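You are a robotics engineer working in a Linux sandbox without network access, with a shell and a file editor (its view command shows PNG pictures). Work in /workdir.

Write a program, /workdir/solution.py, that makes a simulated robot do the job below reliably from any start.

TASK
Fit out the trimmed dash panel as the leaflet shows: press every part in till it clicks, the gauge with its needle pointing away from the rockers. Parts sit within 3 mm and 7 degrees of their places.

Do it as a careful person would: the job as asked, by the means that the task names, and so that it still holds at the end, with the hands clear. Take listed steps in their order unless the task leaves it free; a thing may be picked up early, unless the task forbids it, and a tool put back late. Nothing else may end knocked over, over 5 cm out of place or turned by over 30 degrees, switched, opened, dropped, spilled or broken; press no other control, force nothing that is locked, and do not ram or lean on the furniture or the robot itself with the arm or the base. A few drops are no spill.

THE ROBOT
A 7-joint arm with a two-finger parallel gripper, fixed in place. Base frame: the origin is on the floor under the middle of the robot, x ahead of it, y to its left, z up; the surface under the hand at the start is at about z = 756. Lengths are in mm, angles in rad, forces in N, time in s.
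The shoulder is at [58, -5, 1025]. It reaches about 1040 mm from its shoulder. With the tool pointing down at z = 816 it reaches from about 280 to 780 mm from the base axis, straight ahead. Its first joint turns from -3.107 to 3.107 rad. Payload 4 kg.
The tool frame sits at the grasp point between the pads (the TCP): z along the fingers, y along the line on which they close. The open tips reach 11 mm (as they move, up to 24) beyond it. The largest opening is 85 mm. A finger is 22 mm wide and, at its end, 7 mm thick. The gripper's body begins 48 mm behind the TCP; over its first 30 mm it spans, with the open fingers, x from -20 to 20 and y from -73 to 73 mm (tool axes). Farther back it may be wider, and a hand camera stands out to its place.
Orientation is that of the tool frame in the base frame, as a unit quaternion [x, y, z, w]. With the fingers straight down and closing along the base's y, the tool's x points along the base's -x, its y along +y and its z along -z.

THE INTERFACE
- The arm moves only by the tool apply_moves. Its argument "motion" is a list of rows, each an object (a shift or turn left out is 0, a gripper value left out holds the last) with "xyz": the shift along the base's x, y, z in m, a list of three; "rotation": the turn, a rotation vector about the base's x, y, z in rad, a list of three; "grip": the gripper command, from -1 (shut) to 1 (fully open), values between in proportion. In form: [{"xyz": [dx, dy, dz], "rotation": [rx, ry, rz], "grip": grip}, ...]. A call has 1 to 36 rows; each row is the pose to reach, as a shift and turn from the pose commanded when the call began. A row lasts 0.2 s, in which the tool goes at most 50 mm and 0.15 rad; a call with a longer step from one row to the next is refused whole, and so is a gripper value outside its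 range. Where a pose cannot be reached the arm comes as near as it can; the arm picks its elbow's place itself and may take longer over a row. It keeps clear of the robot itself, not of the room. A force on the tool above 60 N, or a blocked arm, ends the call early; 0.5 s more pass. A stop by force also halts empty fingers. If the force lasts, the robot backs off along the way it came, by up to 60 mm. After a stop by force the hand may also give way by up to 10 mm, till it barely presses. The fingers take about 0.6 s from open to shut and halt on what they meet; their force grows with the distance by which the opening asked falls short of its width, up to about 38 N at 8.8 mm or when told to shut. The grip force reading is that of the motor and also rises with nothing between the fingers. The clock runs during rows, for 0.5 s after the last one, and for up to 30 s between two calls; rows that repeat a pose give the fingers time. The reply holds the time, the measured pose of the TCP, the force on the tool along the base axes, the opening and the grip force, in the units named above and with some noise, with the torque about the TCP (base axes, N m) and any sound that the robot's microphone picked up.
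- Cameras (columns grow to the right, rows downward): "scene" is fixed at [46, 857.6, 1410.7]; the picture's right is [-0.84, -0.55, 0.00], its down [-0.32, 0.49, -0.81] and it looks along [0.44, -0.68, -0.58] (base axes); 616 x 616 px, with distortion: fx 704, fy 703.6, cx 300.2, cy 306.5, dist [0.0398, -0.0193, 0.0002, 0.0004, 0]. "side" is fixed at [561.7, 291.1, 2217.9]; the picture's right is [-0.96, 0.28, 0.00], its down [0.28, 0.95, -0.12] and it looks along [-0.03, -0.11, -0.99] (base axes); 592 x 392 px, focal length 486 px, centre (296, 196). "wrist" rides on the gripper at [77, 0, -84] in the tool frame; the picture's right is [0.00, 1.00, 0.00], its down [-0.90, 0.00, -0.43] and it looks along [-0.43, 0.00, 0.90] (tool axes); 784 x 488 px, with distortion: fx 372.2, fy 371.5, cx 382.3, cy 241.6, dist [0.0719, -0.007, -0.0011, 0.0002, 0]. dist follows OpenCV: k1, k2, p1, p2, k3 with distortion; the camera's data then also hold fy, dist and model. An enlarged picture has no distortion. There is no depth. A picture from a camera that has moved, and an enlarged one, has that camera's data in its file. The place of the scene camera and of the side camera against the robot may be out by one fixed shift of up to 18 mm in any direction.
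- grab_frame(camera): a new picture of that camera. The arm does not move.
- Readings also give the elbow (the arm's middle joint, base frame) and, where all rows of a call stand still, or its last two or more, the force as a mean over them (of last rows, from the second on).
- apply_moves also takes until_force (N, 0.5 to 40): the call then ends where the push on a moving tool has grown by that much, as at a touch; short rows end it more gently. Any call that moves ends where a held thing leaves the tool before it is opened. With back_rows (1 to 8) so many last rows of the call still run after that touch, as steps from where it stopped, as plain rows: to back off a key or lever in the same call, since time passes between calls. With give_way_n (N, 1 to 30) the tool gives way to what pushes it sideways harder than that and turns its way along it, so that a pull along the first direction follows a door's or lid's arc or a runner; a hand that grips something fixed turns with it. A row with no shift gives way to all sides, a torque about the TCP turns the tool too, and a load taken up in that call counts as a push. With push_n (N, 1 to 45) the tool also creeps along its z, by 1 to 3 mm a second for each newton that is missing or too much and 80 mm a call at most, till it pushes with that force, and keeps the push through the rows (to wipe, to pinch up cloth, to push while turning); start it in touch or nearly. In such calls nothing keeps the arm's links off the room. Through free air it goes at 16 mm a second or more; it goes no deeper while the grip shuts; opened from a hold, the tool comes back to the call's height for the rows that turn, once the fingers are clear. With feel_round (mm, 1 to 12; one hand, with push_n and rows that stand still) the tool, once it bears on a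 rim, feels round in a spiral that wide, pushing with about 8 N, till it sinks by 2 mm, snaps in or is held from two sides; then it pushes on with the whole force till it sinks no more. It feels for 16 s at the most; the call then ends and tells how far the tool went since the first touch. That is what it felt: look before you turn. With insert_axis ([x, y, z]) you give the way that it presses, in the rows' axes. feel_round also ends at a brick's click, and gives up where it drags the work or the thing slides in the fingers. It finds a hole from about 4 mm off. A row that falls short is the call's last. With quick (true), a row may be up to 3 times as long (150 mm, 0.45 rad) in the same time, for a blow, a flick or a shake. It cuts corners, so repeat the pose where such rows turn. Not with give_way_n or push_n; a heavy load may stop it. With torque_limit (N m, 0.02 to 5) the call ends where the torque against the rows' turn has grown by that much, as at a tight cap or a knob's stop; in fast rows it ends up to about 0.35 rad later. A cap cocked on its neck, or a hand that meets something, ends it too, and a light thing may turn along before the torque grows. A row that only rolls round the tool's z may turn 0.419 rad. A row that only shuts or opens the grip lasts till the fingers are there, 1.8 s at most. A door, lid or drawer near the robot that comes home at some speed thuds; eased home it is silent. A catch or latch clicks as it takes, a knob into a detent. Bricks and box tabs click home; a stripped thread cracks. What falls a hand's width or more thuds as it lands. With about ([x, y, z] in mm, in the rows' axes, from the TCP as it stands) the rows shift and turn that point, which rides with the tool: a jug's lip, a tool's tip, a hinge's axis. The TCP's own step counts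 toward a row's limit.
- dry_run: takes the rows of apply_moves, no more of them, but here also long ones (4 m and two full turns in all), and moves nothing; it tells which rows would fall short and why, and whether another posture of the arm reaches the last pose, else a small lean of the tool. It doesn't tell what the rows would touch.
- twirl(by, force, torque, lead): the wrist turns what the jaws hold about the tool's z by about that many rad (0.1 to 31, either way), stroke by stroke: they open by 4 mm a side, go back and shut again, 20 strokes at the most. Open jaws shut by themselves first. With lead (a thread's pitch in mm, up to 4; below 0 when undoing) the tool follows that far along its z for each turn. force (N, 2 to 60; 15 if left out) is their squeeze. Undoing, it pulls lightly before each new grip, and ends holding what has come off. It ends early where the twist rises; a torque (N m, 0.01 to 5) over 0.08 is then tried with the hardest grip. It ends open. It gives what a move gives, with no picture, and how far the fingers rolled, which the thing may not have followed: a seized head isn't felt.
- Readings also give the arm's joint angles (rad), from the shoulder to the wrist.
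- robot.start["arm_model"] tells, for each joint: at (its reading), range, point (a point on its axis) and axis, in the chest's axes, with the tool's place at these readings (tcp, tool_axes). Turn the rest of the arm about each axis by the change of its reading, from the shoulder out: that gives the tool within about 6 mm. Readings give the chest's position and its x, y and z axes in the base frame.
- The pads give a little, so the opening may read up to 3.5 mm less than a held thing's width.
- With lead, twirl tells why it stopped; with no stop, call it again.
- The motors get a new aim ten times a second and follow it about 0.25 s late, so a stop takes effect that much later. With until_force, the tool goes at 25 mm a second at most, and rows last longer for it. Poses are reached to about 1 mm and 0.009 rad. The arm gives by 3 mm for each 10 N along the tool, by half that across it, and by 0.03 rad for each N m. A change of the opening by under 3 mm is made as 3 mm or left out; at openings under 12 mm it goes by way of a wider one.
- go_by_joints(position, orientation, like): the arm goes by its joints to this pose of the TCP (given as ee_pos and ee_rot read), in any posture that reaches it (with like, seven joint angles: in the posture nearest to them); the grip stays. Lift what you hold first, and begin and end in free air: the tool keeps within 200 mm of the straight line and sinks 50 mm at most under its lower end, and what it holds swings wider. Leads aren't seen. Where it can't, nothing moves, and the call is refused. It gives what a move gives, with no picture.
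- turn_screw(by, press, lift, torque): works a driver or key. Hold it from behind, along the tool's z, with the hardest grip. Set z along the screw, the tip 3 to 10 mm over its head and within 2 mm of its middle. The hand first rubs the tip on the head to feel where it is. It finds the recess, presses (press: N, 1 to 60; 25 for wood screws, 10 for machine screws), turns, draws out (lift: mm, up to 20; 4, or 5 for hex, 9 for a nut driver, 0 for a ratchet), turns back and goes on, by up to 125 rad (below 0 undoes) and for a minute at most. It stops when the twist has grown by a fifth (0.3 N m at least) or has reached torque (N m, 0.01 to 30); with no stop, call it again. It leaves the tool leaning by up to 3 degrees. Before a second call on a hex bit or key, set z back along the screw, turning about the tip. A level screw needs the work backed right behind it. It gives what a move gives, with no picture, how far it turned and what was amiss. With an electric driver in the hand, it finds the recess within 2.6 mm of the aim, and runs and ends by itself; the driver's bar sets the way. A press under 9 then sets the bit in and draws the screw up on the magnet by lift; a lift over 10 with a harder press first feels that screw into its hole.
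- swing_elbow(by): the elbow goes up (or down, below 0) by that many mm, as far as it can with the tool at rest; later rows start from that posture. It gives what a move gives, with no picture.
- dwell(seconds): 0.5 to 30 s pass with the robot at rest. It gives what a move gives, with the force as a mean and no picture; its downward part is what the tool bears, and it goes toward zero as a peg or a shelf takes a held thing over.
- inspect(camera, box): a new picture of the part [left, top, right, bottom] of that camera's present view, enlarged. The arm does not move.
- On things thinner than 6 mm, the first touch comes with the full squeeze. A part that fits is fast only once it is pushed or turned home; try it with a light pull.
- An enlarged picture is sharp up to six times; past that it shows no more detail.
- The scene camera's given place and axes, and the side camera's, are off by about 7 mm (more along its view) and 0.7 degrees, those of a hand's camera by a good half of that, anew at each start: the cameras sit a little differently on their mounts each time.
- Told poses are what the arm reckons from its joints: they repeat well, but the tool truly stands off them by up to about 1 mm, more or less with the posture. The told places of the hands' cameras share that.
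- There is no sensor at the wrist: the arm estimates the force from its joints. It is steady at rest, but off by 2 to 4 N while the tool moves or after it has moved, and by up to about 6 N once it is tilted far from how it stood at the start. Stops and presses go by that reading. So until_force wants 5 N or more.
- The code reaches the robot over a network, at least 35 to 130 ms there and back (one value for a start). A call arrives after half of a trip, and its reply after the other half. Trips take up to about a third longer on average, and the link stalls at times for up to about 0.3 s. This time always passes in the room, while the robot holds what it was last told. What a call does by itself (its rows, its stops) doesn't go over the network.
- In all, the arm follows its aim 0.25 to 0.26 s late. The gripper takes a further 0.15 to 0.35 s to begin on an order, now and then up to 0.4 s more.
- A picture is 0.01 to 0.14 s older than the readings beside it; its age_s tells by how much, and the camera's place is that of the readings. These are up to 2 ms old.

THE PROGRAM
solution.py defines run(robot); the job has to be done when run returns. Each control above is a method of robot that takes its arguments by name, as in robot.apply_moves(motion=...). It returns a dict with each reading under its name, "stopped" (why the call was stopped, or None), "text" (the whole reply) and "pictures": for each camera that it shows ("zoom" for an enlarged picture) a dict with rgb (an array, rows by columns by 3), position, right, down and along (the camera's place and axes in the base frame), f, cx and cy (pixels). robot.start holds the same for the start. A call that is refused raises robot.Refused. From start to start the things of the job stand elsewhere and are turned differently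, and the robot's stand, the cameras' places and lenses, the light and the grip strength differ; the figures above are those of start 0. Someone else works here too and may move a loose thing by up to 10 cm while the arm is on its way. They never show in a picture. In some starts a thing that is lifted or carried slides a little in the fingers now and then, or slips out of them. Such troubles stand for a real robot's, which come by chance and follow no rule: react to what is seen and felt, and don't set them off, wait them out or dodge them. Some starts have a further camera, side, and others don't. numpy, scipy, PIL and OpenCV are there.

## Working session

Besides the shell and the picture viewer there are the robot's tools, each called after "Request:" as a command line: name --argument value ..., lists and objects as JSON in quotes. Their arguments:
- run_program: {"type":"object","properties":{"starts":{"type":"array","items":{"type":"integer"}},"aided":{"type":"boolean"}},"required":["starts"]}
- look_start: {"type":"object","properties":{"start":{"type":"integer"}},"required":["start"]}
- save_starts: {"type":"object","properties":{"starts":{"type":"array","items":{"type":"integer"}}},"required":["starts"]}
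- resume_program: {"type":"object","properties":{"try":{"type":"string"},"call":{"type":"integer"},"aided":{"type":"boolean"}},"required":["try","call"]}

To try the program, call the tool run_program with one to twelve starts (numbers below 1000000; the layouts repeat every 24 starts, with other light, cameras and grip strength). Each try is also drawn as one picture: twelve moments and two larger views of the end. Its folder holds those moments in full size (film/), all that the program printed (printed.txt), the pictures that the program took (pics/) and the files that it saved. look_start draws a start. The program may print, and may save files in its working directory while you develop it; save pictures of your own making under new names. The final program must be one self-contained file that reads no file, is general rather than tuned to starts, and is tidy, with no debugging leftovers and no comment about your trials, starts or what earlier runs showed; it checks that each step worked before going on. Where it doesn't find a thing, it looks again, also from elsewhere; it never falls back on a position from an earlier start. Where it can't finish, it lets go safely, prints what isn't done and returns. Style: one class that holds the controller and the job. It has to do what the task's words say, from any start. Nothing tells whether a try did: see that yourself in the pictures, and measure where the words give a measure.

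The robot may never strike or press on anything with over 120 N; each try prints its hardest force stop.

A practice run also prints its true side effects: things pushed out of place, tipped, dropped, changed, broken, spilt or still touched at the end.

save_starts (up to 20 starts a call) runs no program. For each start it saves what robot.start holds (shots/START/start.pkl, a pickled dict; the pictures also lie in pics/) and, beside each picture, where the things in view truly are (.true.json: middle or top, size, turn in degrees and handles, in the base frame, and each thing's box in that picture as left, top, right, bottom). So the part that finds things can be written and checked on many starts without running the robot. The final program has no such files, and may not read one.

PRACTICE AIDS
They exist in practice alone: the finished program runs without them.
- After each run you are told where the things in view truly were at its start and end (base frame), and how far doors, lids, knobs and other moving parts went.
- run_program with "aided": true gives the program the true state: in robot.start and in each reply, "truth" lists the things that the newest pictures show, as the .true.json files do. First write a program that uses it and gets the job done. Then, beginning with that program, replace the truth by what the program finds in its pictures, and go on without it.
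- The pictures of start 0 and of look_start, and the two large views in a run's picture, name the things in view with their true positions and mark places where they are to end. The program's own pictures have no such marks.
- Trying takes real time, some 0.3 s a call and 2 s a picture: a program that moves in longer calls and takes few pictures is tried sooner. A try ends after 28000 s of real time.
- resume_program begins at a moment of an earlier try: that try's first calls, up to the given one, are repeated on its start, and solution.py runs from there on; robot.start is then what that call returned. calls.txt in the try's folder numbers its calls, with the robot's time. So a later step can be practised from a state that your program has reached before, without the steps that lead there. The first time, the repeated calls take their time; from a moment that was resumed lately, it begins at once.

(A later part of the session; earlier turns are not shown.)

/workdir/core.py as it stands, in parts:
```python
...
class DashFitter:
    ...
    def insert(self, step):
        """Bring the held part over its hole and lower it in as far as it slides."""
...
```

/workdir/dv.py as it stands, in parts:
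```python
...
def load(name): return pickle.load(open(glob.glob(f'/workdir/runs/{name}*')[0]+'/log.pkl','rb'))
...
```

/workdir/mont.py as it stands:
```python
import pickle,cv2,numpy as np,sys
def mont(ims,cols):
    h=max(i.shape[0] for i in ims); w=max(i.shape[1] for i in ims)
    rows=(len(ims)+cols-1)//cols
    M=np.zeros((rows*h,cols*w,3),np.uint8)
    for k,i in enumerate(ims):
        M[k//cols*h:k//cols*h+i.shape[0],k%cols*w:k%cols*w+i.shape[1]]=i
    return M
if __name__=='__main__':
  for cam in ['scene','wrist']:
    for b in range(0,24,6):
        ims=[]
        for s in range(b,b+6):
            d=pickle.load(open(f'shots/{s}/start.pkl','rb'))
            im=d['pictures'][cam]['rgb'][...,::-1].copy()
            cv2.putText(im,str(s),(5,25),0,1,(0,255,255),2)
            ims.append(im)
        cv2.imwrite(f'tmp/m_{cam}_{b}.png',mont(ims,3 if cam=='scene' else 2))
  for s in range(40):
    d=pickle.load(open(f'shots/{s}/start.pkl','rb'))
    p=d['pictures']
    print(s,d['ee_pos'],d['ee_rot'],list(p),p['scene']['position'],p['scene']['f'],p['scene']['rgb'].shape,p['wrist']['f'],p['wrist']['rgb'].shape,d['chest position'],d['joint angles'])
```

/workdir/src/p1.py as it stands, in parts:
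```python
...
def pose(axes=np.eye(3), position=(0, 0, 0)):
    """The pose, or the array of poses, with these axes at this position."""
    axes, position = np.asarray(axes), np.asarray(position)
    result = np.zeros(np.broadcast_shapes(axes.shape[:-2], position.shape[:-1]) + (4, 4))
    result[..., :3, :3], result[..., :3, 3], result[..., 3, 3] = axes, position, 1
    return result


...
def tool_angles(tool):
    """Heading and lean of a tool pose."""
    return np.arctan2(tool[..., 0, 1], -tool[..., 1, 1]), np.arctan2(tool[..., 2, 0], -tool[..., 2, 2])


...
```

```bash
cd /workdir && cat src/p5.py
```

```text
class Trouble(Exception):
    """A step did not work out."""


class Missing(Exception):
    """The job cannot go on."""


class DashFitter:
    """Holds the robot, what is known of the bench, and the job."""

    def __init__(self, robot):
        self.robot = robot
        self.clicked = False
        self.note(robot.start)
        self.aim = self.tool
        joints = np.array(robot.start['arm_model']['point'])
        self.shoulder = np.add(robot.start['chest position'], [*joints[0, :2], joints[1, 2]])
        self.mount = pose(turn([0, -CAMERA_PITCH, 0]) @ turn(np.pi / 2 * UP), CAMERA_PLACE)
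        self.told_mount = self.mount
        self.panel = None
        self.leaflet = None
        self.loose = []
        self.seated = []
        self.held = None
        self.last_seen = None
        self.upset = False

    # ------------------------------------------------------------ moving

    def note(self, reply):
        self.reply = reply
        self.tool = pose(Rotation.from_quat(reply['ee_rot']).as_matrix(), reply['ee_pos'])
        self.opening = reply['gripper_width']
        self.clicked = self.clicked or 'snap' in reply.get('heard', '')

    def follow(self, path, opening=None, **options):
        """Pass through these poses, one to a row; tells whether nothing stopped the tool."""
        grip = {} if opening is None else {'grip': float(np.clip(2 * opening / FULL_OPENING - 1, -1, 1))}
        for rows in np.array_split(path, -(-len(path) // 36)):
            shifts, turns = (rows[:, :3, 3] - self.aim[:3, 3]) / 1000, turn_between(self.aim, rows)
            self.note(self.robot.apply_moves(
                motion=[{'xyz': shift.tolist(), 'rotation': rotation.tolist(), **grip}
                        for shift, rotation in zip(shifts, turns)], **options))
            self.aim = self.tool if self.reply['stopped'] else rows[-1]
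            if self.reply['stopped']:
                return False
        return True

    def line(self, goal, step=30.0):
        """A straight path from the pose aimed at to a goal."""
        shift, rotation = goal[:3, 3] - self.aim[:3, 3], turn_between(self.aim, goal)
        count = int(max(norm(shift) / step, norm(rotation) / 0.12)) + 1
        shares = np.arange(1, count + 1)[:, None] / count
        return pose(turn(shares * rotation) @ self.aim[:3, :3], self.aim[:3, 3] + shares * shift)

    def set_opening(self, opening):
        self.follow(self.aim[None], opening)

    def obstacles(self, without=None):
        """Blocks for the bench, the leaflet and all the parts known, but for one."""
        blocks = [block(self.panel, 0, 0, 2000, 2000, -TABLE_DEPTH)]
        blocks += [block(self.panel, *fixture[:5]) for fixture in FIXTURES]
        blocks += self.leaflet
        return blocks + [part_block(part) for part in self.loose + self.seated if part is not without]

    def body(self, opening=None):
        """Points on the hand and on what it holds, in the tool's frame."""
        points = hand_points(self.opening if opening is None else opening)
        if self.held is None:
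            return points
        return np.r_[points, carry(self.held.pose, SHAPES[self.held.kind].rings[1:HEAD + 1, ::4].reshape(-1, 3))]

    def bearing(self, positions):
        return np.arctan2(positions[..., 1] - self.shoulder[1], positions[..., 0] - self.shoulder[0])

    def bowed_path(self, goal, bow):
        """A path to a goal that bows aside; the wrist turns the way round that avoids its stop."""
        ends = np.array([self.aim, goal])
        headings, leans = tool_angles(ends)
        rolls = wrap(headings - self.bearing(ends[:, :3, 3]))
        shares = np.linspace(0, 1, 120)
        positions = (ends[0, :3, 3] + np.outer(shares, ends[1, :3, 3] - ends[0, :3, 3])
                     + np.outer(4 * shares * (1 - shares), bow))
        axes = tool_axes(self.bearing(positions) + np.interp(shares, (0, 1), rolls),
                         np.interp(shares, (0, 1), leans))
        turns = Rotation.from_matrix(axes[1:] @ np.swapaxes(axes[:-1], 1, 2)).magnitude()
        rows = np.cumsum(np.maximum(norm(np.diff(positions, axis=0), axis=1) / 36, turns / 0.105))
        count = int(rows[-1]) + 1
        chosen = np.searchsorted(rows, np.arange(1, count) * rows[-1] / count) + 1
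        return np.r_[pose(axes[chosen], positions[chosen]), goal[None]]

    def route(self, goal, opening):
        """The straightest path to a goal that stays in reach and clear of everything, or None."""
        blocks, body = self.obstacles(), self.body(max(self.opening, opening or 0))
        needed = min(14, clearance(np.array([self.aim, goal]), body, blocks).min() - 1.5)
        outward = unit((self.aim[:3, 3] + goal[:3, 3] - 2 * self.shoulder) * [1, 1, 0])
        bows = grid((0, -40, 40, -100, 100, -180, 180), (0, 25, 60, 130, 220))
        for out, rise in sorted(bows, key=norm):
            path = self.bowed_path(goal, out * outward + rise * UP)
            if (arm_joints(path, self.shoulder, slack=0.12)[1].all()
                    and clearance(path, body, blocks).min() >= needed):
                return path
        return None

    def travel(self, goal, opening=None):
        """Go to a goal through free air, if need be by way of the resting pose."""
        for _ in range(3):
            path = self.route(goal, opening)
            if path is None:
                path = self.route(self.resting_pose(), opening)
            if path is None or not self.follow(np.r_[path, path[-1:]], opening):
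                raise Trouble(self.reply['stopped'] or 'no clear way')
            if norm(self.tool[:3, 3] - self.aim[:3, 3]) > 4 or norm(turn_between(self.tool, self.aim)) > 0.04:
                self.aim = self.tool
            if np.allclose(self.aim, goal):
                return
        raise Trouble('the arm did not get there')

    def resting_pose(self):
        """High up between the robot and the panel."""
        heading = self.bearing(self.panel[:3, 3])
        position = self.shoulder + 400 * np.array([np.cos(heading), np.sin(heading), 0])
        return pose(tool_axes(heading, 0.25), [*position[:2], self.panel[2, 3] + 270])

    def unwind(self):
        """Bring the arm into its elbow-up posture at the resting pose."""
        goal = self.resting_pose()
        try:
            self.note(self.robot.go_by_joints(
                position=goal[:3, 3].tolist(),
                orientation=Rotation.from_matrix(goal[:3, :3]).as_quat().tolist(),
                like=arm_joints(goal[None], self.shoulder)[0][0].tolist()))
            self.aim = self.tool if self.reply['stopped'] else goal
        except self.robot.Refused:
            roll = -self.reply['joint angles'][6]
            self.follow(self.line(pose(self.aim[:3, :3], goal[:3, 3])))
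            for _ in range(2):
                self.follow(self.line(pose(turn(roll / 2 * UP) @ self.aim[:3, :3], goal[:3, 3])))
            self.follow(self.line(goal))

    def choose(self, tools, costs, body, blocks, least, wanted):
        """Index of the cheapest tool pose that is in reach and clear; a tight one costs more."""
        costs = np.where(arm_joints(tools, self.shoulder)[1], costs, np.inf)
        best, lowest = None, np.inf
        for batch in np.array_split(np.argsort(costs), len(costs) // 24 + 1):
            if costs[batch[0]] >= lowest:
                break
            gaps = clearance(tools[batch], body, blocks)
            totals = np.where(gaps < least, np.inf, costs[batch] + np.maximum(1 - gaps / wanted, 0))
            if totals.min() < lowest:
                best, lowest = batch[totals.argmin()], totals.min()
        return best, lowest

    # ------------------------------------------------------------ looking

    def snapshot(self, box=None):
        """A view from the wrist camera, or of a box in it enlarged, with the fingers marked."""
        if box is None:
            picture = self.robot.grab_frame(camera='wrist')['pictures']['wrist']
        else:
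            picture = self.robot.inspect(camera='wrist', box=box)['pictures']['zoom']
        view = make_view(picture)
        view.tool = pose(view.camera[:3, :3] @ self.told_mount[:3, :3].T, self.tool[:3, 3])
        view.camera = view.tool @ self.mount
        for piece in finger_pieces(self.opening):
            fill(view.cover, project(view, carry(view.tool, piece)), 255, view.focal[0] / 130)
        return view

    def zoom_on(self, points, margin):
        """An enlarged view of these points and a margin around them."""
        whole = make_view(self.robot.start['pictures']['wrist'], self.tool @ self.mount)
        pixels = project(whole, points)
        low, high = pixels.min(0), pixels.max(0)
        share = np.clip(max((high - low + 2 * margin * scale_at(whole, points[0])) / whole.size), 0.2, 1)
        corner = np.clip((low + high - share * whole.size) / 2, 0, (1 - share) * whole.size)
        return self.snapshot(np.r_[corner, corner + share * whole.size].astype(int).tolist())

    def look_at(self, point, distance, heading, lean=0.3):
        """A view of a point from about this distance, heading and lean, as far as there is room."""
        sight = self.mount[:3, :3] @ unit(np.array([0, -0.14, 1]))
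        turns, leans, scales = grid(np.radians(np.arange(-180, 180, 10)), np.arange(0, 0.95, 0.1), (1, 0.8, 1.2)).T
        axes = tool_axes(heading + turns, leans)
        offsets = self.mount[:3, 3] + np.outer(scales * distance, sight)
        tools = pose(axes, point - np.einsum('nij,nj->ni', axes, offsets))
        costs = 0.5 * abs(turns) + abs(leans - lean) + 2 * abs(scales - 1)
        best, _ = self.choose(tools, costs, self.body(FULL_OPENING), self.obstacles(), 20, 30)
        if best is None:
            raise Trouble('no room to look')
        self.travel(tools[best], None if self.held else FULL_OPENING)
        return self.snapshot()

    # ------------------------------------------------------------ the panel

    def sight_panel(self):
        """Find the panel roughly, in the pictures of all cameras."""
        middle = [self.shoulder[0] + 340, self.shoulder[1], USUAL_PANEL_HEIGHT]
        for attempt in range(4):
            for camera in self.robot.start['pictures']:
                picture = (self.robot.grab_frame(camera=camera) if attempt else self.robot.start)['pictures'][camera]
                score, panel = match_panel(make_view(picture), middle, 500, np.radians(np.arange(0, 360, 4)), 5)
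                if score > 0.7:
                    self.panel = panel
                    return
            aside = level(self.shoulder, (0.5, -1.0, 0.5, 0)[attempt]) @ level(-self.shoulder)
            self.follow(self.line(aside @ shifted(self.aim, 20 * UP)))
        raise Trouble('the panel was not found')

    def calibrate(self):
        """Measure the panel's pose, and how the camera sits on the hand, from several sides."""
        sightings, outward = [], self.bearing(self.panel[:3, 3])
        freedoms = [shift_along(axis, 3) for axis in np.eye(3)] + [turn_about(axis, 0.015) for axis in np.eye(3)]
        for side, lean in ((0, 0.45), (-1.7, 0.1), (0, 0), (1.7, 0.1), (0.9, 0.3), (-0.9, 0.3)):
            view = self.look_at(self.panel[:3, 3], 220, outward + side, lean)
            yaws = yaw_of(self.panel) + np.radians(np.arange(-6, 7, 1.5))
            panel, share = fit_holes(view, match_panel(view, self.panel[:3, 3], 60, yaws, 2.5)[1], STEPS, freedoms)
            if share > 0.5:
                sightings.append((view, panel))
                self.panel = level(panel[:3, 3], yaw_of(panel))
            if len(sightings) == 4:
                break
        if len(sightings) < 3:
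            raise Trouble('the panel could not be measured')
        self.panel, self.mount = solve_mount(sightings, self.panel, self.mount)
        self.panel, self.mount = solve_mount(sightings, self.panel, self.mount, self.feel_panel())

    def feel_panel(self):
        """The height of the panel's face by a light touch between two holes, or None."""
        face = pose(tool_axes(self.bearing(self.panel[:3, 3]) + 0.5, 0),
                    carry(self.panel, (-48, 30, tip_depth(0))))
        self.travel(shifted(face, 35 * UP), 0)
        self.follow(self.line(shifted(face, 9 * UP)))
        touched = not self.follow(self.line(shifted(face, -9 * UP), 2), until_force=6)
        height = self.tool[2, 3] - tip_depth(0)
        self.follow(self.line(shifted(face, 35 * UP)))
        return height if touched else None
```

```bash
cd /workdir && cat src/p6.py; cat src/dev.py src/x2.py build.py ed.py dv.py
```

```text
    # ------------------------------------------------------------ the parts on the bench

    def needed(self):
        """The kinds of the parts still to be fitted, one for each."""
        return [kind for kind, _, _ in STEPS[len(self.seated):]]

    def cover_fitted(self, view):
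        for part in self.seated:
            cover_part(view, SHAPES[part.kind], part.pose)

    def observe(self, view):
        """Bring the list of loose parts up to date with a view; returns the parts found in it."""
        def overlap(first, second):
            middles = [carry(part.pose, SHAPES[part.kind].waist) for part in (first, second)]
            widths = [SHAPES[part.kind].halves[HEAD, 0] for part in (first, second)]
            return norm((middles[0] - middles[1])[:2]) < 0.75 * sum(widths)

        def gone(part):
            head = carry(part.pose, SHAPES[part.kind].waist + (SHAPES[part.kind].rings[HEAD] * [0.6, 0.6, 0]))
            pixels = project(view, head)[None]
            return (in_sight(view, head).all() and sample(view.bare, pixels).mean() > 0.8
                    and sample(view.support, pixels).max() < part.support + 20)

        self.cover_fitted(view)
        weigh_paints(view, self.panel, self.leaflet)
        found = find_parts(view, sorted(set(self.needed())), self.upset)
        self.loose = [old for old in self.loose if not gone(old) and not any(
            overlap(old, new) and new.seen > min(old.seen, 0.9) for new in found)]
        found = [new for new in found if not any(overlap(old, new) for old in self.loose)]
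        self.loose += found
        return found

    def view_bench(self, x, y, aside=0.0):
        """A view from high above a place given in the panel's frame."""
        return self.look_at(carry(self.panel, (x, y, -35)), 380, yaw_of(self.panel) + np.pi / 2 + aside)

    def survey(self):
        """Look the bench over for the leaflet and the parts."""
        views = [self.view_bench(x, y) for x, y in SURVEY]
        for view in views:
            weigh_paints(view, self.panel, self.leaflet)
        score, foot = match_leaflet(views, self.panel)
        self.leaflet = leaflet_blocks(foot, LEAFLET_WIDTH / 2 + 10) if score > 1.0 else self.leaflet
        for view in views:
            self.observe(view)

    def candidates(self, kind):
        """The loose parts of a kind, the surest first."""
        return sorted((part for part in self.loose if part.kind == kind),
                      key=lambda part: -min(part.seen * part.quality, 0.45))

    def search(self, kind):
        """Look for a part that is missing: where one was last seen, then all over, from several sides."""
        outward = self.bearing(self.last_seen)
        looks = [lambda: self.look_at(self.last_seen, 330, outward)]
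        looks += [lambda x=x, y=y, aside=aside: self.view_bench(x, y, aside)
                  for aside, places in ((0, SURVEY), (1.2, SURVEY + FAR_SURVEY), (-1.2, SURVEY + FAR_SURVEY))
                  for x, y in places]
        for number, look in enumerate(looks):
            self.upset = self.upset or number > len(SURVEY)
            self.observe(look())
            if self.candidates(kind):
                return
        raise Missing(f'no {kind} was found')

    def locate(self, step):
        """Look closely at a loose part for a step, from where it can be grasped; returns it, measured."""
        kind = step[0]
        for _ in range(8):
            if not self.candidates(kind):
                self.search(kind)
            plans = [(part, self.plan_grasp(part, step)) for part in self.candidates(kind)]
            part, grasp = next((plan for plan in plans if plan[1]), plans[0])
            self.last_seen = carry(part.pose, SHAPES[kind].waist)
            heading, lean = tool_angles(grasp.tool) if grasp else (self.bearing(self.last_seen), 0.3)
            view = self.look_at(self.last_seen, 175, heading, lean)
            self.loose = [other for other in self.loose if other is not part]
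            found = self.observe(view)
            offsets = [norm(carry(new.pose, SHAPES[new.kind].waist) - self.last_seen) for new in found]
            if not found or min(offsets) > 30:
                continue
            nearest = found[np.argmin(offsets)]
            part = measure_part(view, nearest)
            self.loose = [part if other is nearest else other for other in self.loose]
            if part.kind == kind and part.share > 0.45 and part.seen > 0.8:
                return part
            self.upset = self.upset or part.share <= 0.45
        raise Trouble(f'the {kind} could not be made out')

    # ------------------------------------------------------------ picking up

    def seat_of(self, step, panel=None):
        """The pose of a step's part when it is home."""
        kind, x, y = step
        return (self.panel if panel is None else panel) @ level((x, y, -SHAPES[kind].stem_length))

    def plan_grasp(self, part, step):
        """A grasp on a part's head, with the hand as nearly along the part as reach and room allow."""
        shape, axis = SHAPES[part.kind], part.pose[:3, 2]
        if abs(axis[2]) < 0.95:
            headings = np.arctan2(axis[1], axis[0]) + np.array([0, np.pi])
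        elif shape.square:
            headings = yaw_of(part.pose) + np.arange(4) * np.pi / 2
        else:
            headings = tool_angles(self.aim)[0] + np.radians(np.arange(0, 360, 10))
        heading, lean, hold = grid(headings, np.arange(-10, 11) * 0.1, range(3)).T
        axes, hold = tool_axes(heading, lean), hold.astype(int)
        lengthwise = shape.square & (abs(axes[:, :, 1] @ part.pose[:3, 1]) > 0.7)
        widths = 2 * shape.halves[HEAD, lengthwise.astype(int)]

        # The head lies at the pads' very end, or deep in them, or toward their lower corner.
        bite = np.array([shape.waist[2] - shape.stem_length - 1.2, 7, 4])[hold]
        contact = np.c_[-6 * np.sign(lean) * (hold == 2), 0 * bite, tip_depth(widths) - bite]
        tools = pose(axes, carry(part.pose, shape.waist) - np.einsum('nij,nj->ni', axes, contact))
        slant = np.arccos(np.clip(-axes[:, :, 2] @ axis, -1, 1))
        costs = (1.5 * slant + np.where(slant < 0.05, hold, np.array([np.inf, 0.4, 0.5])[hold])
                 + 0.1 * abs(wrap(heading - self.bearing(tools[:, :3, 3])))
                 + 0.05 * abs(wrap(heading - tool_angles(self.aim)[0])) + 0.15 * (shape.square & ~lengthwise))
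        if axis[2] > 0.95 and (shape.square or part.kind == 'gauge'):
            seats = self.seat_of(step) @ level((0, 0, 0), np.array([0, np.pi][:1 + shape.square]))
            costs += 0.5 * ~np.any([arm_joints(seat @ inv(part.pose) @ tools, self.shoulder)[1] for seat in seats], 0)
        costs[~arm_joints(shifted(tools, 85 * UP), self.shoulder, slack=0.05)[1]] = np.inf

        plans = []
        for width in np.unique(widths):
            for gap in (5, 2.5):
                body = np.r_[hand_points(width + 2 * gap), hand_points(width)[:30]]
                best, cost = self.choose(tools, np.where(widths == width, costs, np.inf), body,
                                         self.obstacles(part), 0.7, 7)
                plans.append((cost + 0.3 * (gap < 5), best, width + 2 * gap))
        cost, best, opening = min(plans, key=lambda plan: plan[0])
        return None if best is None else SimpleNamespace(tool=tools[best], width=widths[best], opening=opening)

    def grasp(self, part, step):
        """Close the fingers on a measured part."""
        grasp = self.plan_grasp(part, step)
        if grasp is None:
            raise Trouble(f'no room to grasp the {part.kind}')
        lowest = carry(grasp.tool, hand_points(grasp.opening))[:, 2].min()
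        above = shifted(grasp.tool, (carry(part.pose, SHAPES[part.kind].corners)[:, 2].max() + 8 - lowest) * UP)
        self.travel(above, grasp.opening)
        if abs(self.opening - grasp.opening) > 2:
            self.set_opening(grasp.opening)
        if not self.follow(self.line(grasp.tool, 4), until_force=7):
            raise Trouble(f'the fingers met something beside the {part.kind}')
        self.set_opening(0)
        self.loose = [other for other in self.loose if other is not part]
        self.held = SimpleNamespace(kind=part.kind, pose=inv(self.tool) @ part.pose, width=grasp.width)
        self.held.pose[1, 3] -= carry(self.held.pose, SHAPES[part.kind].waist)[1]
        self.check_hold()

    def check_hold(self):
        if not -4 < self.opening - self.held.width < 2:
            raise Trouble(f'the {self.held.kind} is not in the fingers as it should be')

    def release(self):
        """Take the load off the tool, open the fingers a little and rise clear."""
        opening = max(self.opening + 6, 14)
        self.follow(self.line(self.tool)[-1:])
        self.held = None
        self.set_opening(opening)
        self.follow(self.line(shifted(self.aim, 40 * UP), 15))

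    def measure_hold(self, also=np.zeros((0, 3))):
        """See how the part lies in the fingers; returns the enlarged view, which also shows these points."""
        shape = SHAPES[self.held.kind]
        view = self.zoom_on(np.r_[carry(self.tool @ self.held.pose, shape.corners), also], 10)
        ahead, closing, along = view.tool[:3, :3].T
        frame = view.tool @ self.held.pose
        for doubt in (1, 3):
            freedoms = [shift_along(ahead, 1.5 * doubt), shift_along(closing, 0.5),
                        shift_along(along, 0.8 * doubt), turn_about(closing, 0.04 * doubt)]
            freedoms += [turn_about(frame[:3, 2], 0.02)] * shape.square
            fitted, share = fit_part(view, shape, frame, freedoms, covered=False)
            if share > 0.55:
                break
        if share > 0.4:
            self.held.pose = inv(view.tool) @ with_needle(view, shape, fitted)
        cover_part(view, shape, view.tool @ self.held.pose)
        return view

    # ------------------------------------------------------------ putting in

    def plan_entry(self, step, panel):
        """The tool's pose with the held part home in its hole, or None if the hand cannot bring it there."""
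        shape, seat = SHAPES[step[0]], self.seat_of(step, panel)
        spins = np.radians(np.arange(0, 360, 180 if shape.square else 10))
        if shape.kind != 'gauge' and not shape.square:
            spins = spins + tool_angles(self.aim)[0] - tool_angles(seat @ inv(self.held.pose))[0]
        tools = seat @ level((0, 0, 0), spins) @ inv(self.held.pose)
        headings = tool_angles(tools)[0]
        costs = (0.1 * abs(wrap(headings - self.bearing(seat[:3, 3])))
                 + 0.12 * abs(wrap(headings - tool_angles(self.aim)[0])) + 2 * (shape.kind == 'gauge') * (spins > 0))
        shortfall = self.shortfall(tools[0], panel)
        if shortfall > shape.stem_length - 3.5 or tools[0, 2, 2] > -0.6:
            return None
        blocks = self.leaflet + [part_block(part) for part in self.loose + self.seated]
        blocks.append(block(self.panel, 0, 0, 160, 95, -6))
        best, _ = self.choose(shifted(tools, shortfall * UP), costs, hand_points(self.held.width + 6), blocks, -1, 7)
        return None if best is None else tools[best]

    def shortfall(self, tool, panel):
        """How far above this pose the fingertips would meet the panel's face."""
        return max(0.0, panel[2, 3] - carry(tool, hand_points(self.held.width)[:30])[:, 2].min())

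    def insert(self, step):
        """Bring the held part over its hole and lower it in as far as it slides."""
        shape = SHAPES[step[0]]
        for attempt in range(3):
            panel, home = self.panel, self.plan_entry(step, self.panel)
            for _ in range(3):
                if home is None:
                    return self.set_down()
                hover = shifted(home, (shape.stem_length + 30 + 0.4 * shape.halves[HEAD, 0]) * UP)
                self.travel(hover)
                self.check_hold()
                view = self.measure_hold(carry(self.panel, hole_corners(step)))
                self.cover_fitted(view)
                seen, share = fit_holes(view, self.panel, STEPS[len(self.seated):],
                                        [shift_along(axis, size) for axis, size in zip(np.eye(3), (1.2, 1.2, 0.5))])
                panel = seen if share > 0.45 else self.panel
                home = self.plan_entry(step, panel)
                if home is not None and norm(turn_between(hover, home)) < 0.3:
                    break
            if home is not None and self.enter(shape, home, panel, attempt):
                return home
        raise Trouble(f'the {shape.kind} did not go into its hole')

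    def enter(self, shape, home, panel, attempt):
        """Lower the held part into its hole, feeling round if it meets the rim; tells whether it is in."""
        above = shifted(home, (shape.stem_length + 3.5) * UP)
        self.follow(self.line(above, 12))
        for _ in range(2):
            error = above[:3, 3] - self.tool[:3, 3]
            if norm(error[:2]) > 0.45:
                self.follow(self.line(shifted(self.aim, error)))
        self.check_hold()
        goal = shifted(self.aim, (home[2, 3] + max(1.5, self.shortfall(home, panel) + 1) - self.aim[2, 3]) * UP)
        if not self.follow(self.line(goal, 2.2), until_force=6) and self.tool[2, 3] > goal[2, 3] + 2.5:
            self.check_hold()
            self.follow(np.array([self.aim] * 2), push_n=10, feel_round=3 + attempt, insert_axis=[0, 0, -1])
            self.aim = self.tool
        self.check_hold()
        if self.tool[2, 3] < goal[2, 3] + 2.5:
            return True
        self.follow(self.line(shifted(self.aim, 25 * UP), 12))
        return False

    def push(self, home):
        """Push the held part down, harder by stages, till it clicks; tells whether it did."""
        for force in (15, 21, 27, 33):
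            if self.clicked:
                break
            self.follow(self.line(shifted(self.aim, (home[2, 3] - force / PUSH_STIFFNESS - self.aim[2, 3]) * UP), 3.5))
        return self.clicked

    def part_in_hole(self, step):
        """Look at a step's hole; returns the part if it stands in there."""
        shape, seat = SHAPES[step[0]], self.seat_of(step)
        view = self.look_at(carry(seat, shape.waist), 165, self.bearing(seat[:3, 3]), 0)
        self.cover_fitted(view)
        freedoms = [shift_along(axis, size) for axis, size in zip(np.eye(3), (0.7, 0.7, 1.5))]
        frame, share = fit_part(view, shape, shifted(seat, UP), freedoms + [turn_about(UP, 0.02)] * shape.square)
        if share < 0.55:
            return None
        return SimpleNamespace(kind=shape.kind, pose=with_needle(view, shape, frame))

    def press_home(self, part, step):
        """Take hold, from straight above, of a part that stands in its hole, turn it right and push."""
        self.loose.append(part)
        try:
            self.grasp(part, step)
        finally:
            self.loose = [other for other in self.loose if other is not part]
        home = shifted(self.aim, (self.seat_of(step)[2, 3] - part.pose[2, 3]) * UP)
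        if part.kind == 'gauge':
            middle = part.pose[:3, 3]
            turned = level(middle, wrap(yaw_of(self.panel) - yaw_of(part.pose))) @ level(-middle) @ self.aim
            if not arm_joints(turned[None], self.shoulder, slack=0.12)[1][0]:
                raise Trouble('the gauge cannot be turned right')
            self.follow(self.line(shifted(turned, UP)))
        return self.push(home)

    def set_down(self):
        """Put the held part down on a free spot: upright if the hand can lean so far, else on its side."""
        shape = SHAPES[self.held.kind]
        spots = carry(self.panel, grid(np.arange(-500, 501, 25), np.arange(-125, 251, 25), [-TABLE_DEPTH]))
        room = block_distances(spots, self.obstacles()[1:])[0].min(1)
        merit = (np.minimum(room, 90) - 0.2 * abs(norm(spots[:, :2] - self.shoulder[:2], axis=1) - 500)
                 - 0.03 * norm(spots - self.tool[:3, 3], axis=1))
        spots = spots[np.argsort(-merit)[:12]]
        self.travel(pose(self.aim[:3, :3], self.aim[:3, 3] + 15 * UP))
        self.measure_hold()
        axis = self.held.pose[:3, 2]
        slant = np.arctan2(-axis[0], -axis[2])
        number, heading, tilt = grid(range(len(spots)), np.radians(np.arange(0, 360, 20)), (0, 1.35, 1.6)).T
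        lean = np.sign(slant) * tilt - slant
        frames = pose(tool_axes(heading, lean)) @ self.held.pose
        offsets = np.c_[carry(frames, shape.waist[None])[:, 0, :2], carry(frames, shape.corners)[..., 2].min(1)]
        tools = pose(tool_axes(heading, lean), spots[number.astype(int)] - offsets)
        costs = 0.03 * number + 2 * tilt + 0.5 * abs(lean) + 0.1 * abs(wrap(heading - self.bearing(tools[:, :3, 3])))
        costs[(abs(lean) > 1.05) | ~arm_joints(shifted(tools, 60 * UP), self.shoulder)[1]] = np.inf
        best, _ = self.choose(shifted(tools, 2 * UP), costs, hand_points(self.held.width + 8), self.obstacles(), 0, 8)
        if best is None:
            raise Trouble(f'no place to put the {shape.kind} down')
        self.travel(shifted(tools[best], 45 * UP))
        self.follow(self.line(shifted(tools[best], 6 * UP), 15))
        self.follow(self.line(shifted(tools[best], -6 * UP), 1.5), until_force=5)
        self.check_hold()
        self.last_seen = carry(self.tool @ self.held.pose, shape.waist)
        self.loose.append(SimpleNamespace(kind=shape.kind, pose=self.tool @ self.held.pose, seen=1, quality=1,
                                          support=spots[0, 2]))
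        self.upset = True
        self.release()

    # ------------------------------------------------------------ the job

    def recover(self):
        """After trouble: put down what is still held, or open the hand, and rise."""
        self.last_seen = np.r_[self.tool[:2, 3], self.panel[2, 3] - 30]
        self.upset, self.aim = True, self.tool
        if self.held and self.opening > 5 and self.tool[2, 3] > self.panel[2, 3] + 25:
            try:
                self.held.width = self.opening
                return self.set_down()
            except Trouble:
                self.follow(self.line(shifted(self.aim, -120 * UP), 4), until_force=6)
        if self.held:
            return self.release()
        self.follow(self.line(shifted(self.aim, 40 * UP), 15))

    def fit(self, step):
        """Carry out one step of the leaflet."""
        kind, check_hole = step[0], False
        self.clicked = False
        for _ in range(10):
            try:
                part, check_hole = check_hole and self.part_in_hole(step), True
                if part:
                    self.press_home(part, step)
                else:
                    self.grasp(self.locate(step), step)
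                    self.follow(self.line(shifted(self.aim, 45 * UP), 15))
                    self.check_hold()
                    home = self.insert(step)
                    if home is None:
                        check_hole = False
                        continue
                    turned = abs(wrap(yaw_of(home @ self.held.pose) - yaw_of(self.panel))) > 0.05
                    if self.shortfall(home, self.panel) < 0.5 and not (kind == 'gauge' and turned):
                        self.push(home)
                self.release()
            except Trouble as trouble:
                print(f'{kind}: {trouble}')
                self.recover()
            if self.clicked:
                self.seated.append(SimpleNamespace(kind=kind, pose=self.seat_of(step)))
                return
        raise Missing(f'the {kind} could not be fitted')

    def run(self):
        try:
            self.sight_panel()
            self.leaflet = leaflet_blocks(self.panel @ level((0, 115, -TABLE_DEPTH)), 330)
            self.unwind()
            self.calibrate()
            self.survey()
            self.last_seen = self.panel[:3, 3]
            for step in STEPS:
                self.fit(step)
            self.travel(self.resting_pose(), FULL_OPENING)
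            print('All parts are in.')
        except (Trouble, Missing) as trouble:
            print(f'Stopped: {trouble}. Not fitted: {", ".join(self.needed())}.')


def run(robot):
    DashFitter(robot).run()
import pickle, inspect, time, traceback
np.set_printoptions(suppress=True, precision=2, linewidth=200)
class Rec:
    def __init__(s, robot): s.r=robot; s.start=robot.start; s.Refused=robot.Refused; s.log=[]; s.last=None
    def __getattr__(s, name):
        def call(**kw):
            try: r=getattr(s.r,name)(**kw)
            except s.Refused as e: s.log.append((name,kw,str(e))); print('REFUSED',name,e); raise
            s.log.append((name,kw,r)); s.last=r; return r
        return call
class Dev(DashFitter):
    views=[]
    def snapshot(s, box=None):
        v=DashFitter.snapshot(s,box)
        s.views.append(dict(call=len(s.robot.log),tag=[f.function for f in inspect.stack()[1:4]],pic=list(s.robot.last['pictures'].values())[0],tool=v.tool,opening=s.opening,mount=s.mount,panel=s.panel,leaflet=s.leaflet,
            seated=[(p.kind,p.pose) for p in s.seated],loose=[(p.kind,p.pose) for p in s.loose],held=s.held and (s.held.kind,s.held.pose),truth=s.robot.last.get('truth')))
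        return v
def dev(robot,job):
    r=Rec(robot); f=Dev(r); t=time.process_time()
    try: job(f)
    except Exception: traceback.print_exc(file=__import__('sys').stdout)
    print('cpu',round(time.process_time()-t,1),'calls',len(r.log),'t',f.reply['t'])
    pickle.dump(dict(views=f.views,log=r.log,start=robot.start,mount=f.mount,panel=f.panel),open('log.pkl','wb'))
class Dev2(Dev):
    def fit(s,step):
        s.tr=[]; t=s.reply['t']
        try: Dev.fit(s,step)
        finally: print(step[0],'%.0fs'%(s.reply['t']-t),*s.tr)
    def follow(s,path,opening=None,**o):
        ok=Dev.follow(s,path,opening,**o); r=s.reply
        if hasattr(s,'tr'):
            if 'feel_round' in o: s.tr.append('FEEL[%s]'%r['text'].split('\n')[-1][:150])
            elif not ok and 'until_force' not in o: s.tr.append('STOP#%d[%s]'%(len(s.robot.log),r['stopped'][:90]))
            if r.get('heard'): s.tr.append('%s@%.0fN'%(r['heard'],r['contact_force'][2]))
        return ok
    def grasp(s,part,step):
        s.tr.append('g%.2f'%getattr(part,'share',0)+('' if part.pose[2,2]>.95 else '!%.1f'%part.pose[2,2])); Dev.grasp(s,part,step); s.tr.append('l%.1f w%.1f'%(tool_angles(s.aim)[1],s.opening-s.held.width))
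    def measure_hold(s,*a):
        b=s.held.pose; v=Dev.measure_hold(s,*a); w=SHAPES[s.held.kind].waist; d=carry(s.held.pose,w)-carry(b,w)
        s.tr.append('h(%.1f %.1f %.1f %.0f)'%(*d,np.degrees(np.arcsin(np.cross(b[:3,2],s.held.pose[:3,2])[1])))); return v
    def enter(s,shape,home,panel,attempt):
        s.tr.append('p(%.1f %.1f %.1f)'%tuple((panel-s.panel)[:3,3])); r=Dev.enter(s,shape,home,panel,attempt)
        e=(inv(home)@s.tool)[:3,3]; s.tr.append('e(%.1f %.1f)'%tuple(e[:2])); return r
    def push(s,home):
        r=Dev.push(s,home); s.tr.append('z%.1f'%(s.tool[2,3]-home[2,3])); return r
Dev.snapshot.__qualname__
def run(robot):
    r=Rec(robot); f=Dev2(r); t=time.process_time()
    try: f.run()
    except Exception: traceback.print_exc(file=__import__('sys').stdout)
    print('cpu',round(time.process_time()-t,1),'calls',len(r.log),'t',f.reply['t'])
    pickle.dump(dict(views=f.views,log=r.log,start=robot.start,mount=f.mount,panel=f.panel),open('log.pkl','wb'))
import sys,glob
parts=sorted(glob.glob('/workdir/src/p[0-9].py'))
src=''.join(open(p).read() for p in parts)
open('/workdir/core.py','w').write(src)
extra=''.join('\n\n'+open(f'/workdir/src/{n}.py').read() for n in sys.argv[1:])
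open('/workdir/solution.py','w').write(src+extra)
def sub(f,a,b):
    f='/workdir/src/'+f+'.py' if '.' not in f else f
    s=open(f).read(); assert s.count(a)==1,(f,s.count(a),a); open(f,'w').write(s.replace(a,b))
def between(f,a,b,new):
    f='/workdir/src/'+f+'.py' if '.' not in f else f
    s=open(f).read(); assert s.count(a)==1,(f,s.count(a),a); i=s.index(a); j=s.index(b,i+len(a)) if b else len(s); open(f,'w').write(s[:i]+new+s[j:])
from core import *
import pickle,time,glob,sys
from mont import mont
np.set_printoptions(suppress=True,precision=2,linewidth=200)
def load(name): return pickle.load(open(glob.glob(f'/workdir/runs/{name}*')[0]+'/log.pkl','rb'))
def V(l,mount=None):
    v=make_view(l['pic'],l['tool']@(l['mount'] if mount is None else mount)); v.tool=l['tool']
    for pc in finger_pieces(l['opening']): fill(v.cover,project(v,carry(v.tool,pc)),255,v.focal[0]/130)
    return v
def bgr(v,k=1): return cv2.resize(v.rgb[...,::-1].astype(np.uint8),None,fx=k,fy=k,interpolation=cv2.INTER_CUBIC)
def dots(im,v,pts,col=(0,255,0),k=1,r=0):
    for q in project(v,pts):
        if abs(q).max()<5000: cv2.circle(im,tuple(int(x) for x in np.round((q+.5)*k-.5)),r,col,-1)
    return im
def dpart(im,v,kind,F,col=(0,255,0),k=1,r=0): return dots(im,v,carry(F,part_edges(SHAPES[kind],carry(inv(F),v.camera[:3,3]))[0]),col,k,r)
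def kind_of(n):
    for k in ('vent','gauge','horn','port','grommet','clip'):
        if k in n.split(): return k
    return n.split()[0]+' '+n.split()[-1]
```

```bash
cd /workdir && cat runs/011_start0/printed.txt | head -80; ls runs/011_start0 runs/011_start0/film
```

```text
vent 25s g0.89 l0.0 w0.1 h(-0.1 0.2 -0.5 -0) p(0.3 0.1 0.2) e(-0.1 -0.5) snap@19N z0.3
vent 21s g0.89 l0.0 w-0.9 h(-0.3 0.3 -0.2 -0) p(0.7 0.6 0.2) e(-0.3 0.5) snap@23N z0.2
gauge 25s g0.64 l0.0 w-0.3 h(-0.1 0.3 -0.9 -0) p(0.6 0.9 0.2) e(0.0 -0.5) snap@20N z1.7
red lens 24s g0.67 l0.0 w-0.3 h(-1.2 0.2 0.7 -1) p(0.7 0.1 0.1) e(-0.8 0.4) snap@15N z-0.6
yellow lens 22s g0.67 l0.0 w-0.3 h(-0.7 0.2 0.5 -1) p(0.2 -0.3 0.0) e(-0.3 -0.1) snap@16N z-0.5
green lens 23s g0.63 l0.0 w-0.3 h(-1.5 0.2 0.5 -1) p(0.8 -0.9 -0.1) e(-0.6 -0.1) snap@17N z-0.3
blue lens 20s g0.72 l0.0 w-0.3 h(-0.9 0.1 0.8 -1) p(0.5 -0.9 0.2) e(-0.3 -0.1) snap@19N z-0.9
red rocker 25s g0.70 l0.0 w0.0 h(-0.4 0.2 -0.4 -0) p(0.9 -0.2 0.3) e(-0.2 -0.1) snap@19N z0.5
yellow rocker 22s g0.74 l0.0 w0.0 h(-0.5 0.3 -0.4 -0) p(-0.3 -0.3 0.1) e(-0.6 0.3) snap@20N z0.6
green rocker 20s g0.77 l0.0 w0.0 h(-0.7 0.3 -0.5 -0) p(-0.6 -0.1 0.4) e(-0.5 0.2) snap@20N z0.0
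blue rocker 24s g0.74 l0.0 w0.0 h(-0.4 0.3 -0.5 0) p(-0.8 -0.4 0.3) FEEL[stopped in row 2: it sank and bears again, or is held from two sides; the commanded pose is now the measured one] e(-0.5 -0.0) snap@22N z0.1
horn 23s g0.62 l0.0 w-0.4 h(-0.1 0.3 -0.3 -1) p(-0.2 -0.6 0.1) e(0.3 0.1) snap@20N z2.6
port 32s g0.76 l0.2 w0.0 h(0.1 0.3 -0.6 -0) p(-0.4 -0.4 0.0) e(0.9 0.2) g0.00 l0.0 w-2.4 snap@20N z-0.1
grommet 22s g0.76 l0.0 w-2.2 h(-0.9 0.3 -0.6 -1) p(0.8 -0.4 0.0) FEEL[stopped in row 2: it sank and bears again, or is held from two sides; the commanded pose is now the measured one] e(0.3 -0.1) snap@26N z0.6 pop@4N
grommet 32s g0.87 l0.2 w-1.1 h(-0.4 0.3 -0.6 -0) p(0.0 -0.2 0.0) e(0.8 -0.5) g0.00 l0.0 w-0.8 z-1.2 snap@1N
clip: the clip is not in the fingers as it should be
clip 39s g0.81 g0.78 l0.0 w0.0 h(-0.6 0.1 -0.1 -0) p(1.2 -0.1 -0.1) FEEL[stopped in row 2: it sank and bears again, or is held from two sides; the commanded pose is now the measured one] e(-3.0 -0.9) snap@15N z0.3
clip 21s g0.79 l0.0 w0.0 h(-0.2 0.1 0.2 -1) p(-0.3 -0.6 0.0) e(0.2 0.3) snap@17N z0.2
clip 20s g0.81 l0.0 w0.0 h(-0.5 0.2 -0.0 -1) p(-0.3 -0.5 0.1) e(0.5 -0.3) snap@18N z-0.3
clip: no place to put the clip down
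clip: no place to put the clip down
clip: no place to put the clip down
clip: the clip could not be made out
clip: the clip could not be made out
clip: the clip could not be made out
clip: the clip could not be made out
clip: the clip could not be made out
clip: the clip could not be made out
clip: the clip could not be made out
clip 394s g0.73!-1.0 l0.0 w0.0 h(-0.6 0.3 0.1 -1) h(-0.2 -0.0 0.2 -0) g0.75!-1.0 l0.0 w-0.4 h(-0.8 0.2 0.1 -1) h(-0.0 -0.0 0.0 -0) g0.73!-1.0 l0.0 w-0.4 h(-0.3 0.2 0.1 -1) h(-0.1 -0.0 0.1 -0)
Stopped: the clip could not be fitted. Not fitted: clip.
cpu 53.7 calls 661 t 881.7
runs/011_start0:
calls.txt
film
film.png
log.pkl
pics
printed.txt
solution.py

runs/011_start0/film:
00_0s.png
01_44s.png
02_83s.png
03_108s.png
04_156s.png
05_213s.png
06_302s.png
07_415s.png
08_578s.png
09_676s.png
10_789s.png
11_882s.png
```

View /workdir/runs/011_start0/film.png

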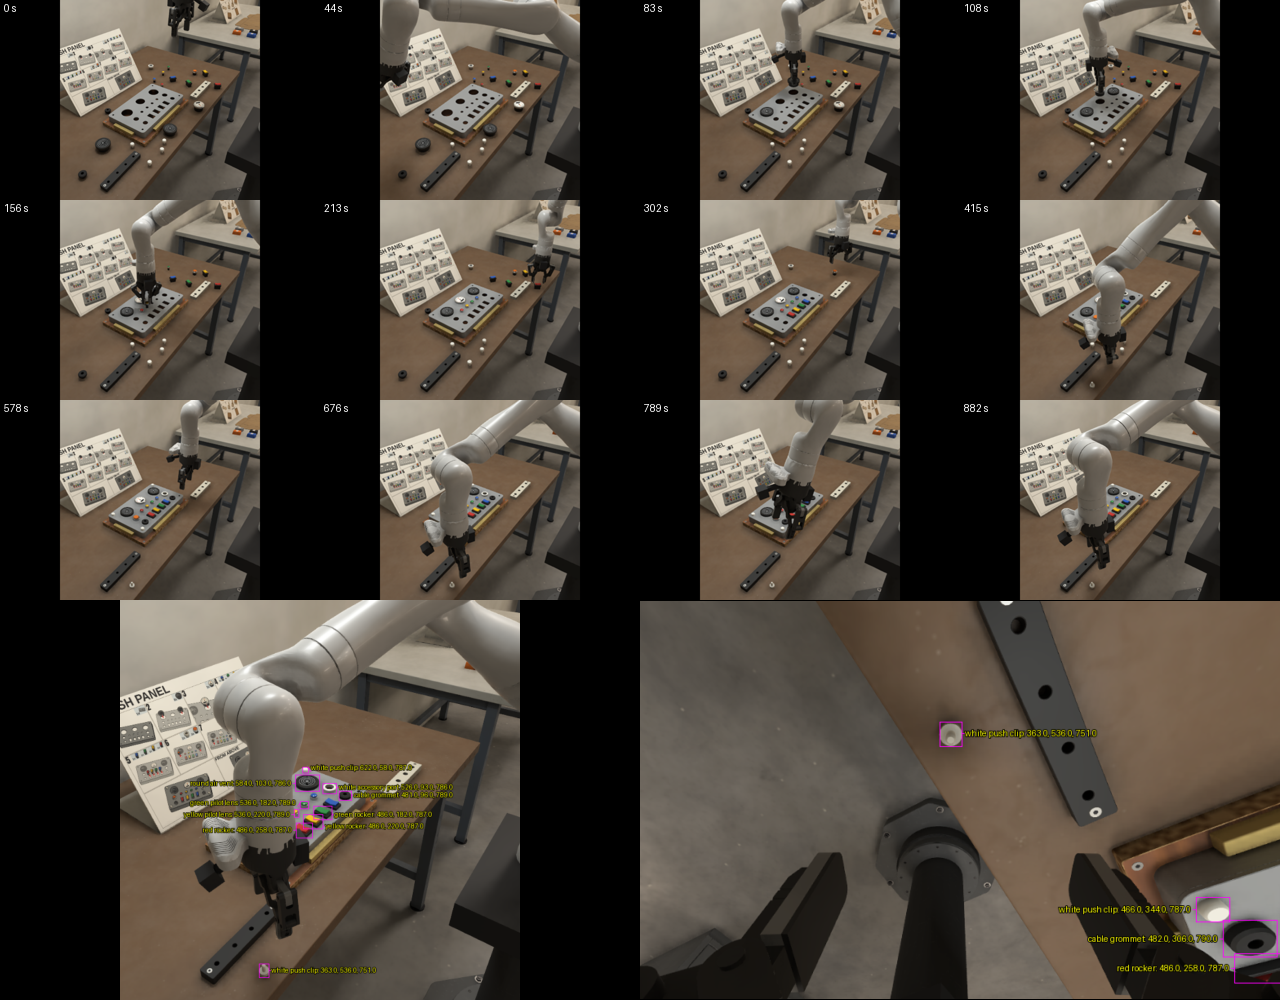

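```bash
cd /workdir && cat > lg.py <<'E'
from dv import *
def show(L,a,b):
    for i in range(a,min(b,len(L['log']))):
        n,kw,r=L['log'][i]
        if isinstance(r,str): print(i+1,n,'REFUSED',r); continue
        if n in('grab_frame','inspect'): print(i+1,n); continue
        m=kw.get('motion',[{}]); o={k:v for k,v in kw.items() if k!='motion'} if n=='apply_moves' else ''
        T=pose(Rotation.from_quat(r['ee_rot']).as_matrix(),r['ee_pos'])
        print(i+1,n[:5],len(m),np.round(np.array(m[-1].get('xyz',[0,0,0]))*1000,1),'g%.1f'%((m[-1]['grip']+1)*42.5) if 'grip' in m[-1] else '',o,'t%.1f'%r['t'],np.array(r['ee_pos']),'hl',np.array(tool_angles(T)),'F',np.array(r['contact_force']),'w',r['gripper_width'],r['grip_force'],r.get('heard',''),(r['stopped'] or '')[:50])
if __name__=='__main__':
    L=load(sys.argv[1]); show(L,int(sys.argv[2])-1,int(sys.argv[3]))
E
python - <<'E'
import sys; sys.path.insert(0,'/workdir')
from lg import *
L=load('011')
for i,v in enumerate(L['views']):
    if len(v['seated']) in (13,14,15): print(i,v['call'],v['tag'],len(v['seated']),[(t['name'][:12],t.get('middle')) for t in v['truth'] if 'clip' in t['name']] if v['truth'] else None)
E
```

```text
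36 231 ['look_at', 'locate', 'fit'] 13 [('white push c', None), ('white push c', None), ('white push c', None), ('white push c', None)]
37 237 ['zoom_on', 'measure_hold', 'measure_hold'] 13 [('white push c', None), ('white push c', None), ('white push c', None), ('white push c', None)]
38 247 ['look_at', 'locate', 'fit'] 14 [('white push c', None), ('white push c', None), ('white push c', None), ('white push c', None)]
39 253 ['zoom_on', 'measure_hold', 'measure_hold'] 14 [('white push c', None), ('white push c', None), ('white push c', None), ('white push c', None)]
40 260 ['look_at', 'part_in_hole', 'fit'] 14 [('white push c', None), ('white push c', None), ('white push c', None), ('white push c', None)]
41 272 ['look_at', 'locate', 'fit'] 15 [('white push c', None), ('white push c', None), ('white push c', None), ('white push c', None)]
42 280 ['look_at', 'part_in_hole', 'fit'] 15 [('white push c', None), ('white push c', None), ('white push c', None), ('white push c', None)]
43 282 ['look_at', 'locate', 'fit'] 15 [('white push c', None), ('white push c', None), ('white push c', None), ('white push c', None)]
44 288 ['zoom_on', 'measure_hold', 'measure_hold'] 15 [('white push c', None), ('white push c', None), ('white push c', None), ('white push c', None)]
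```

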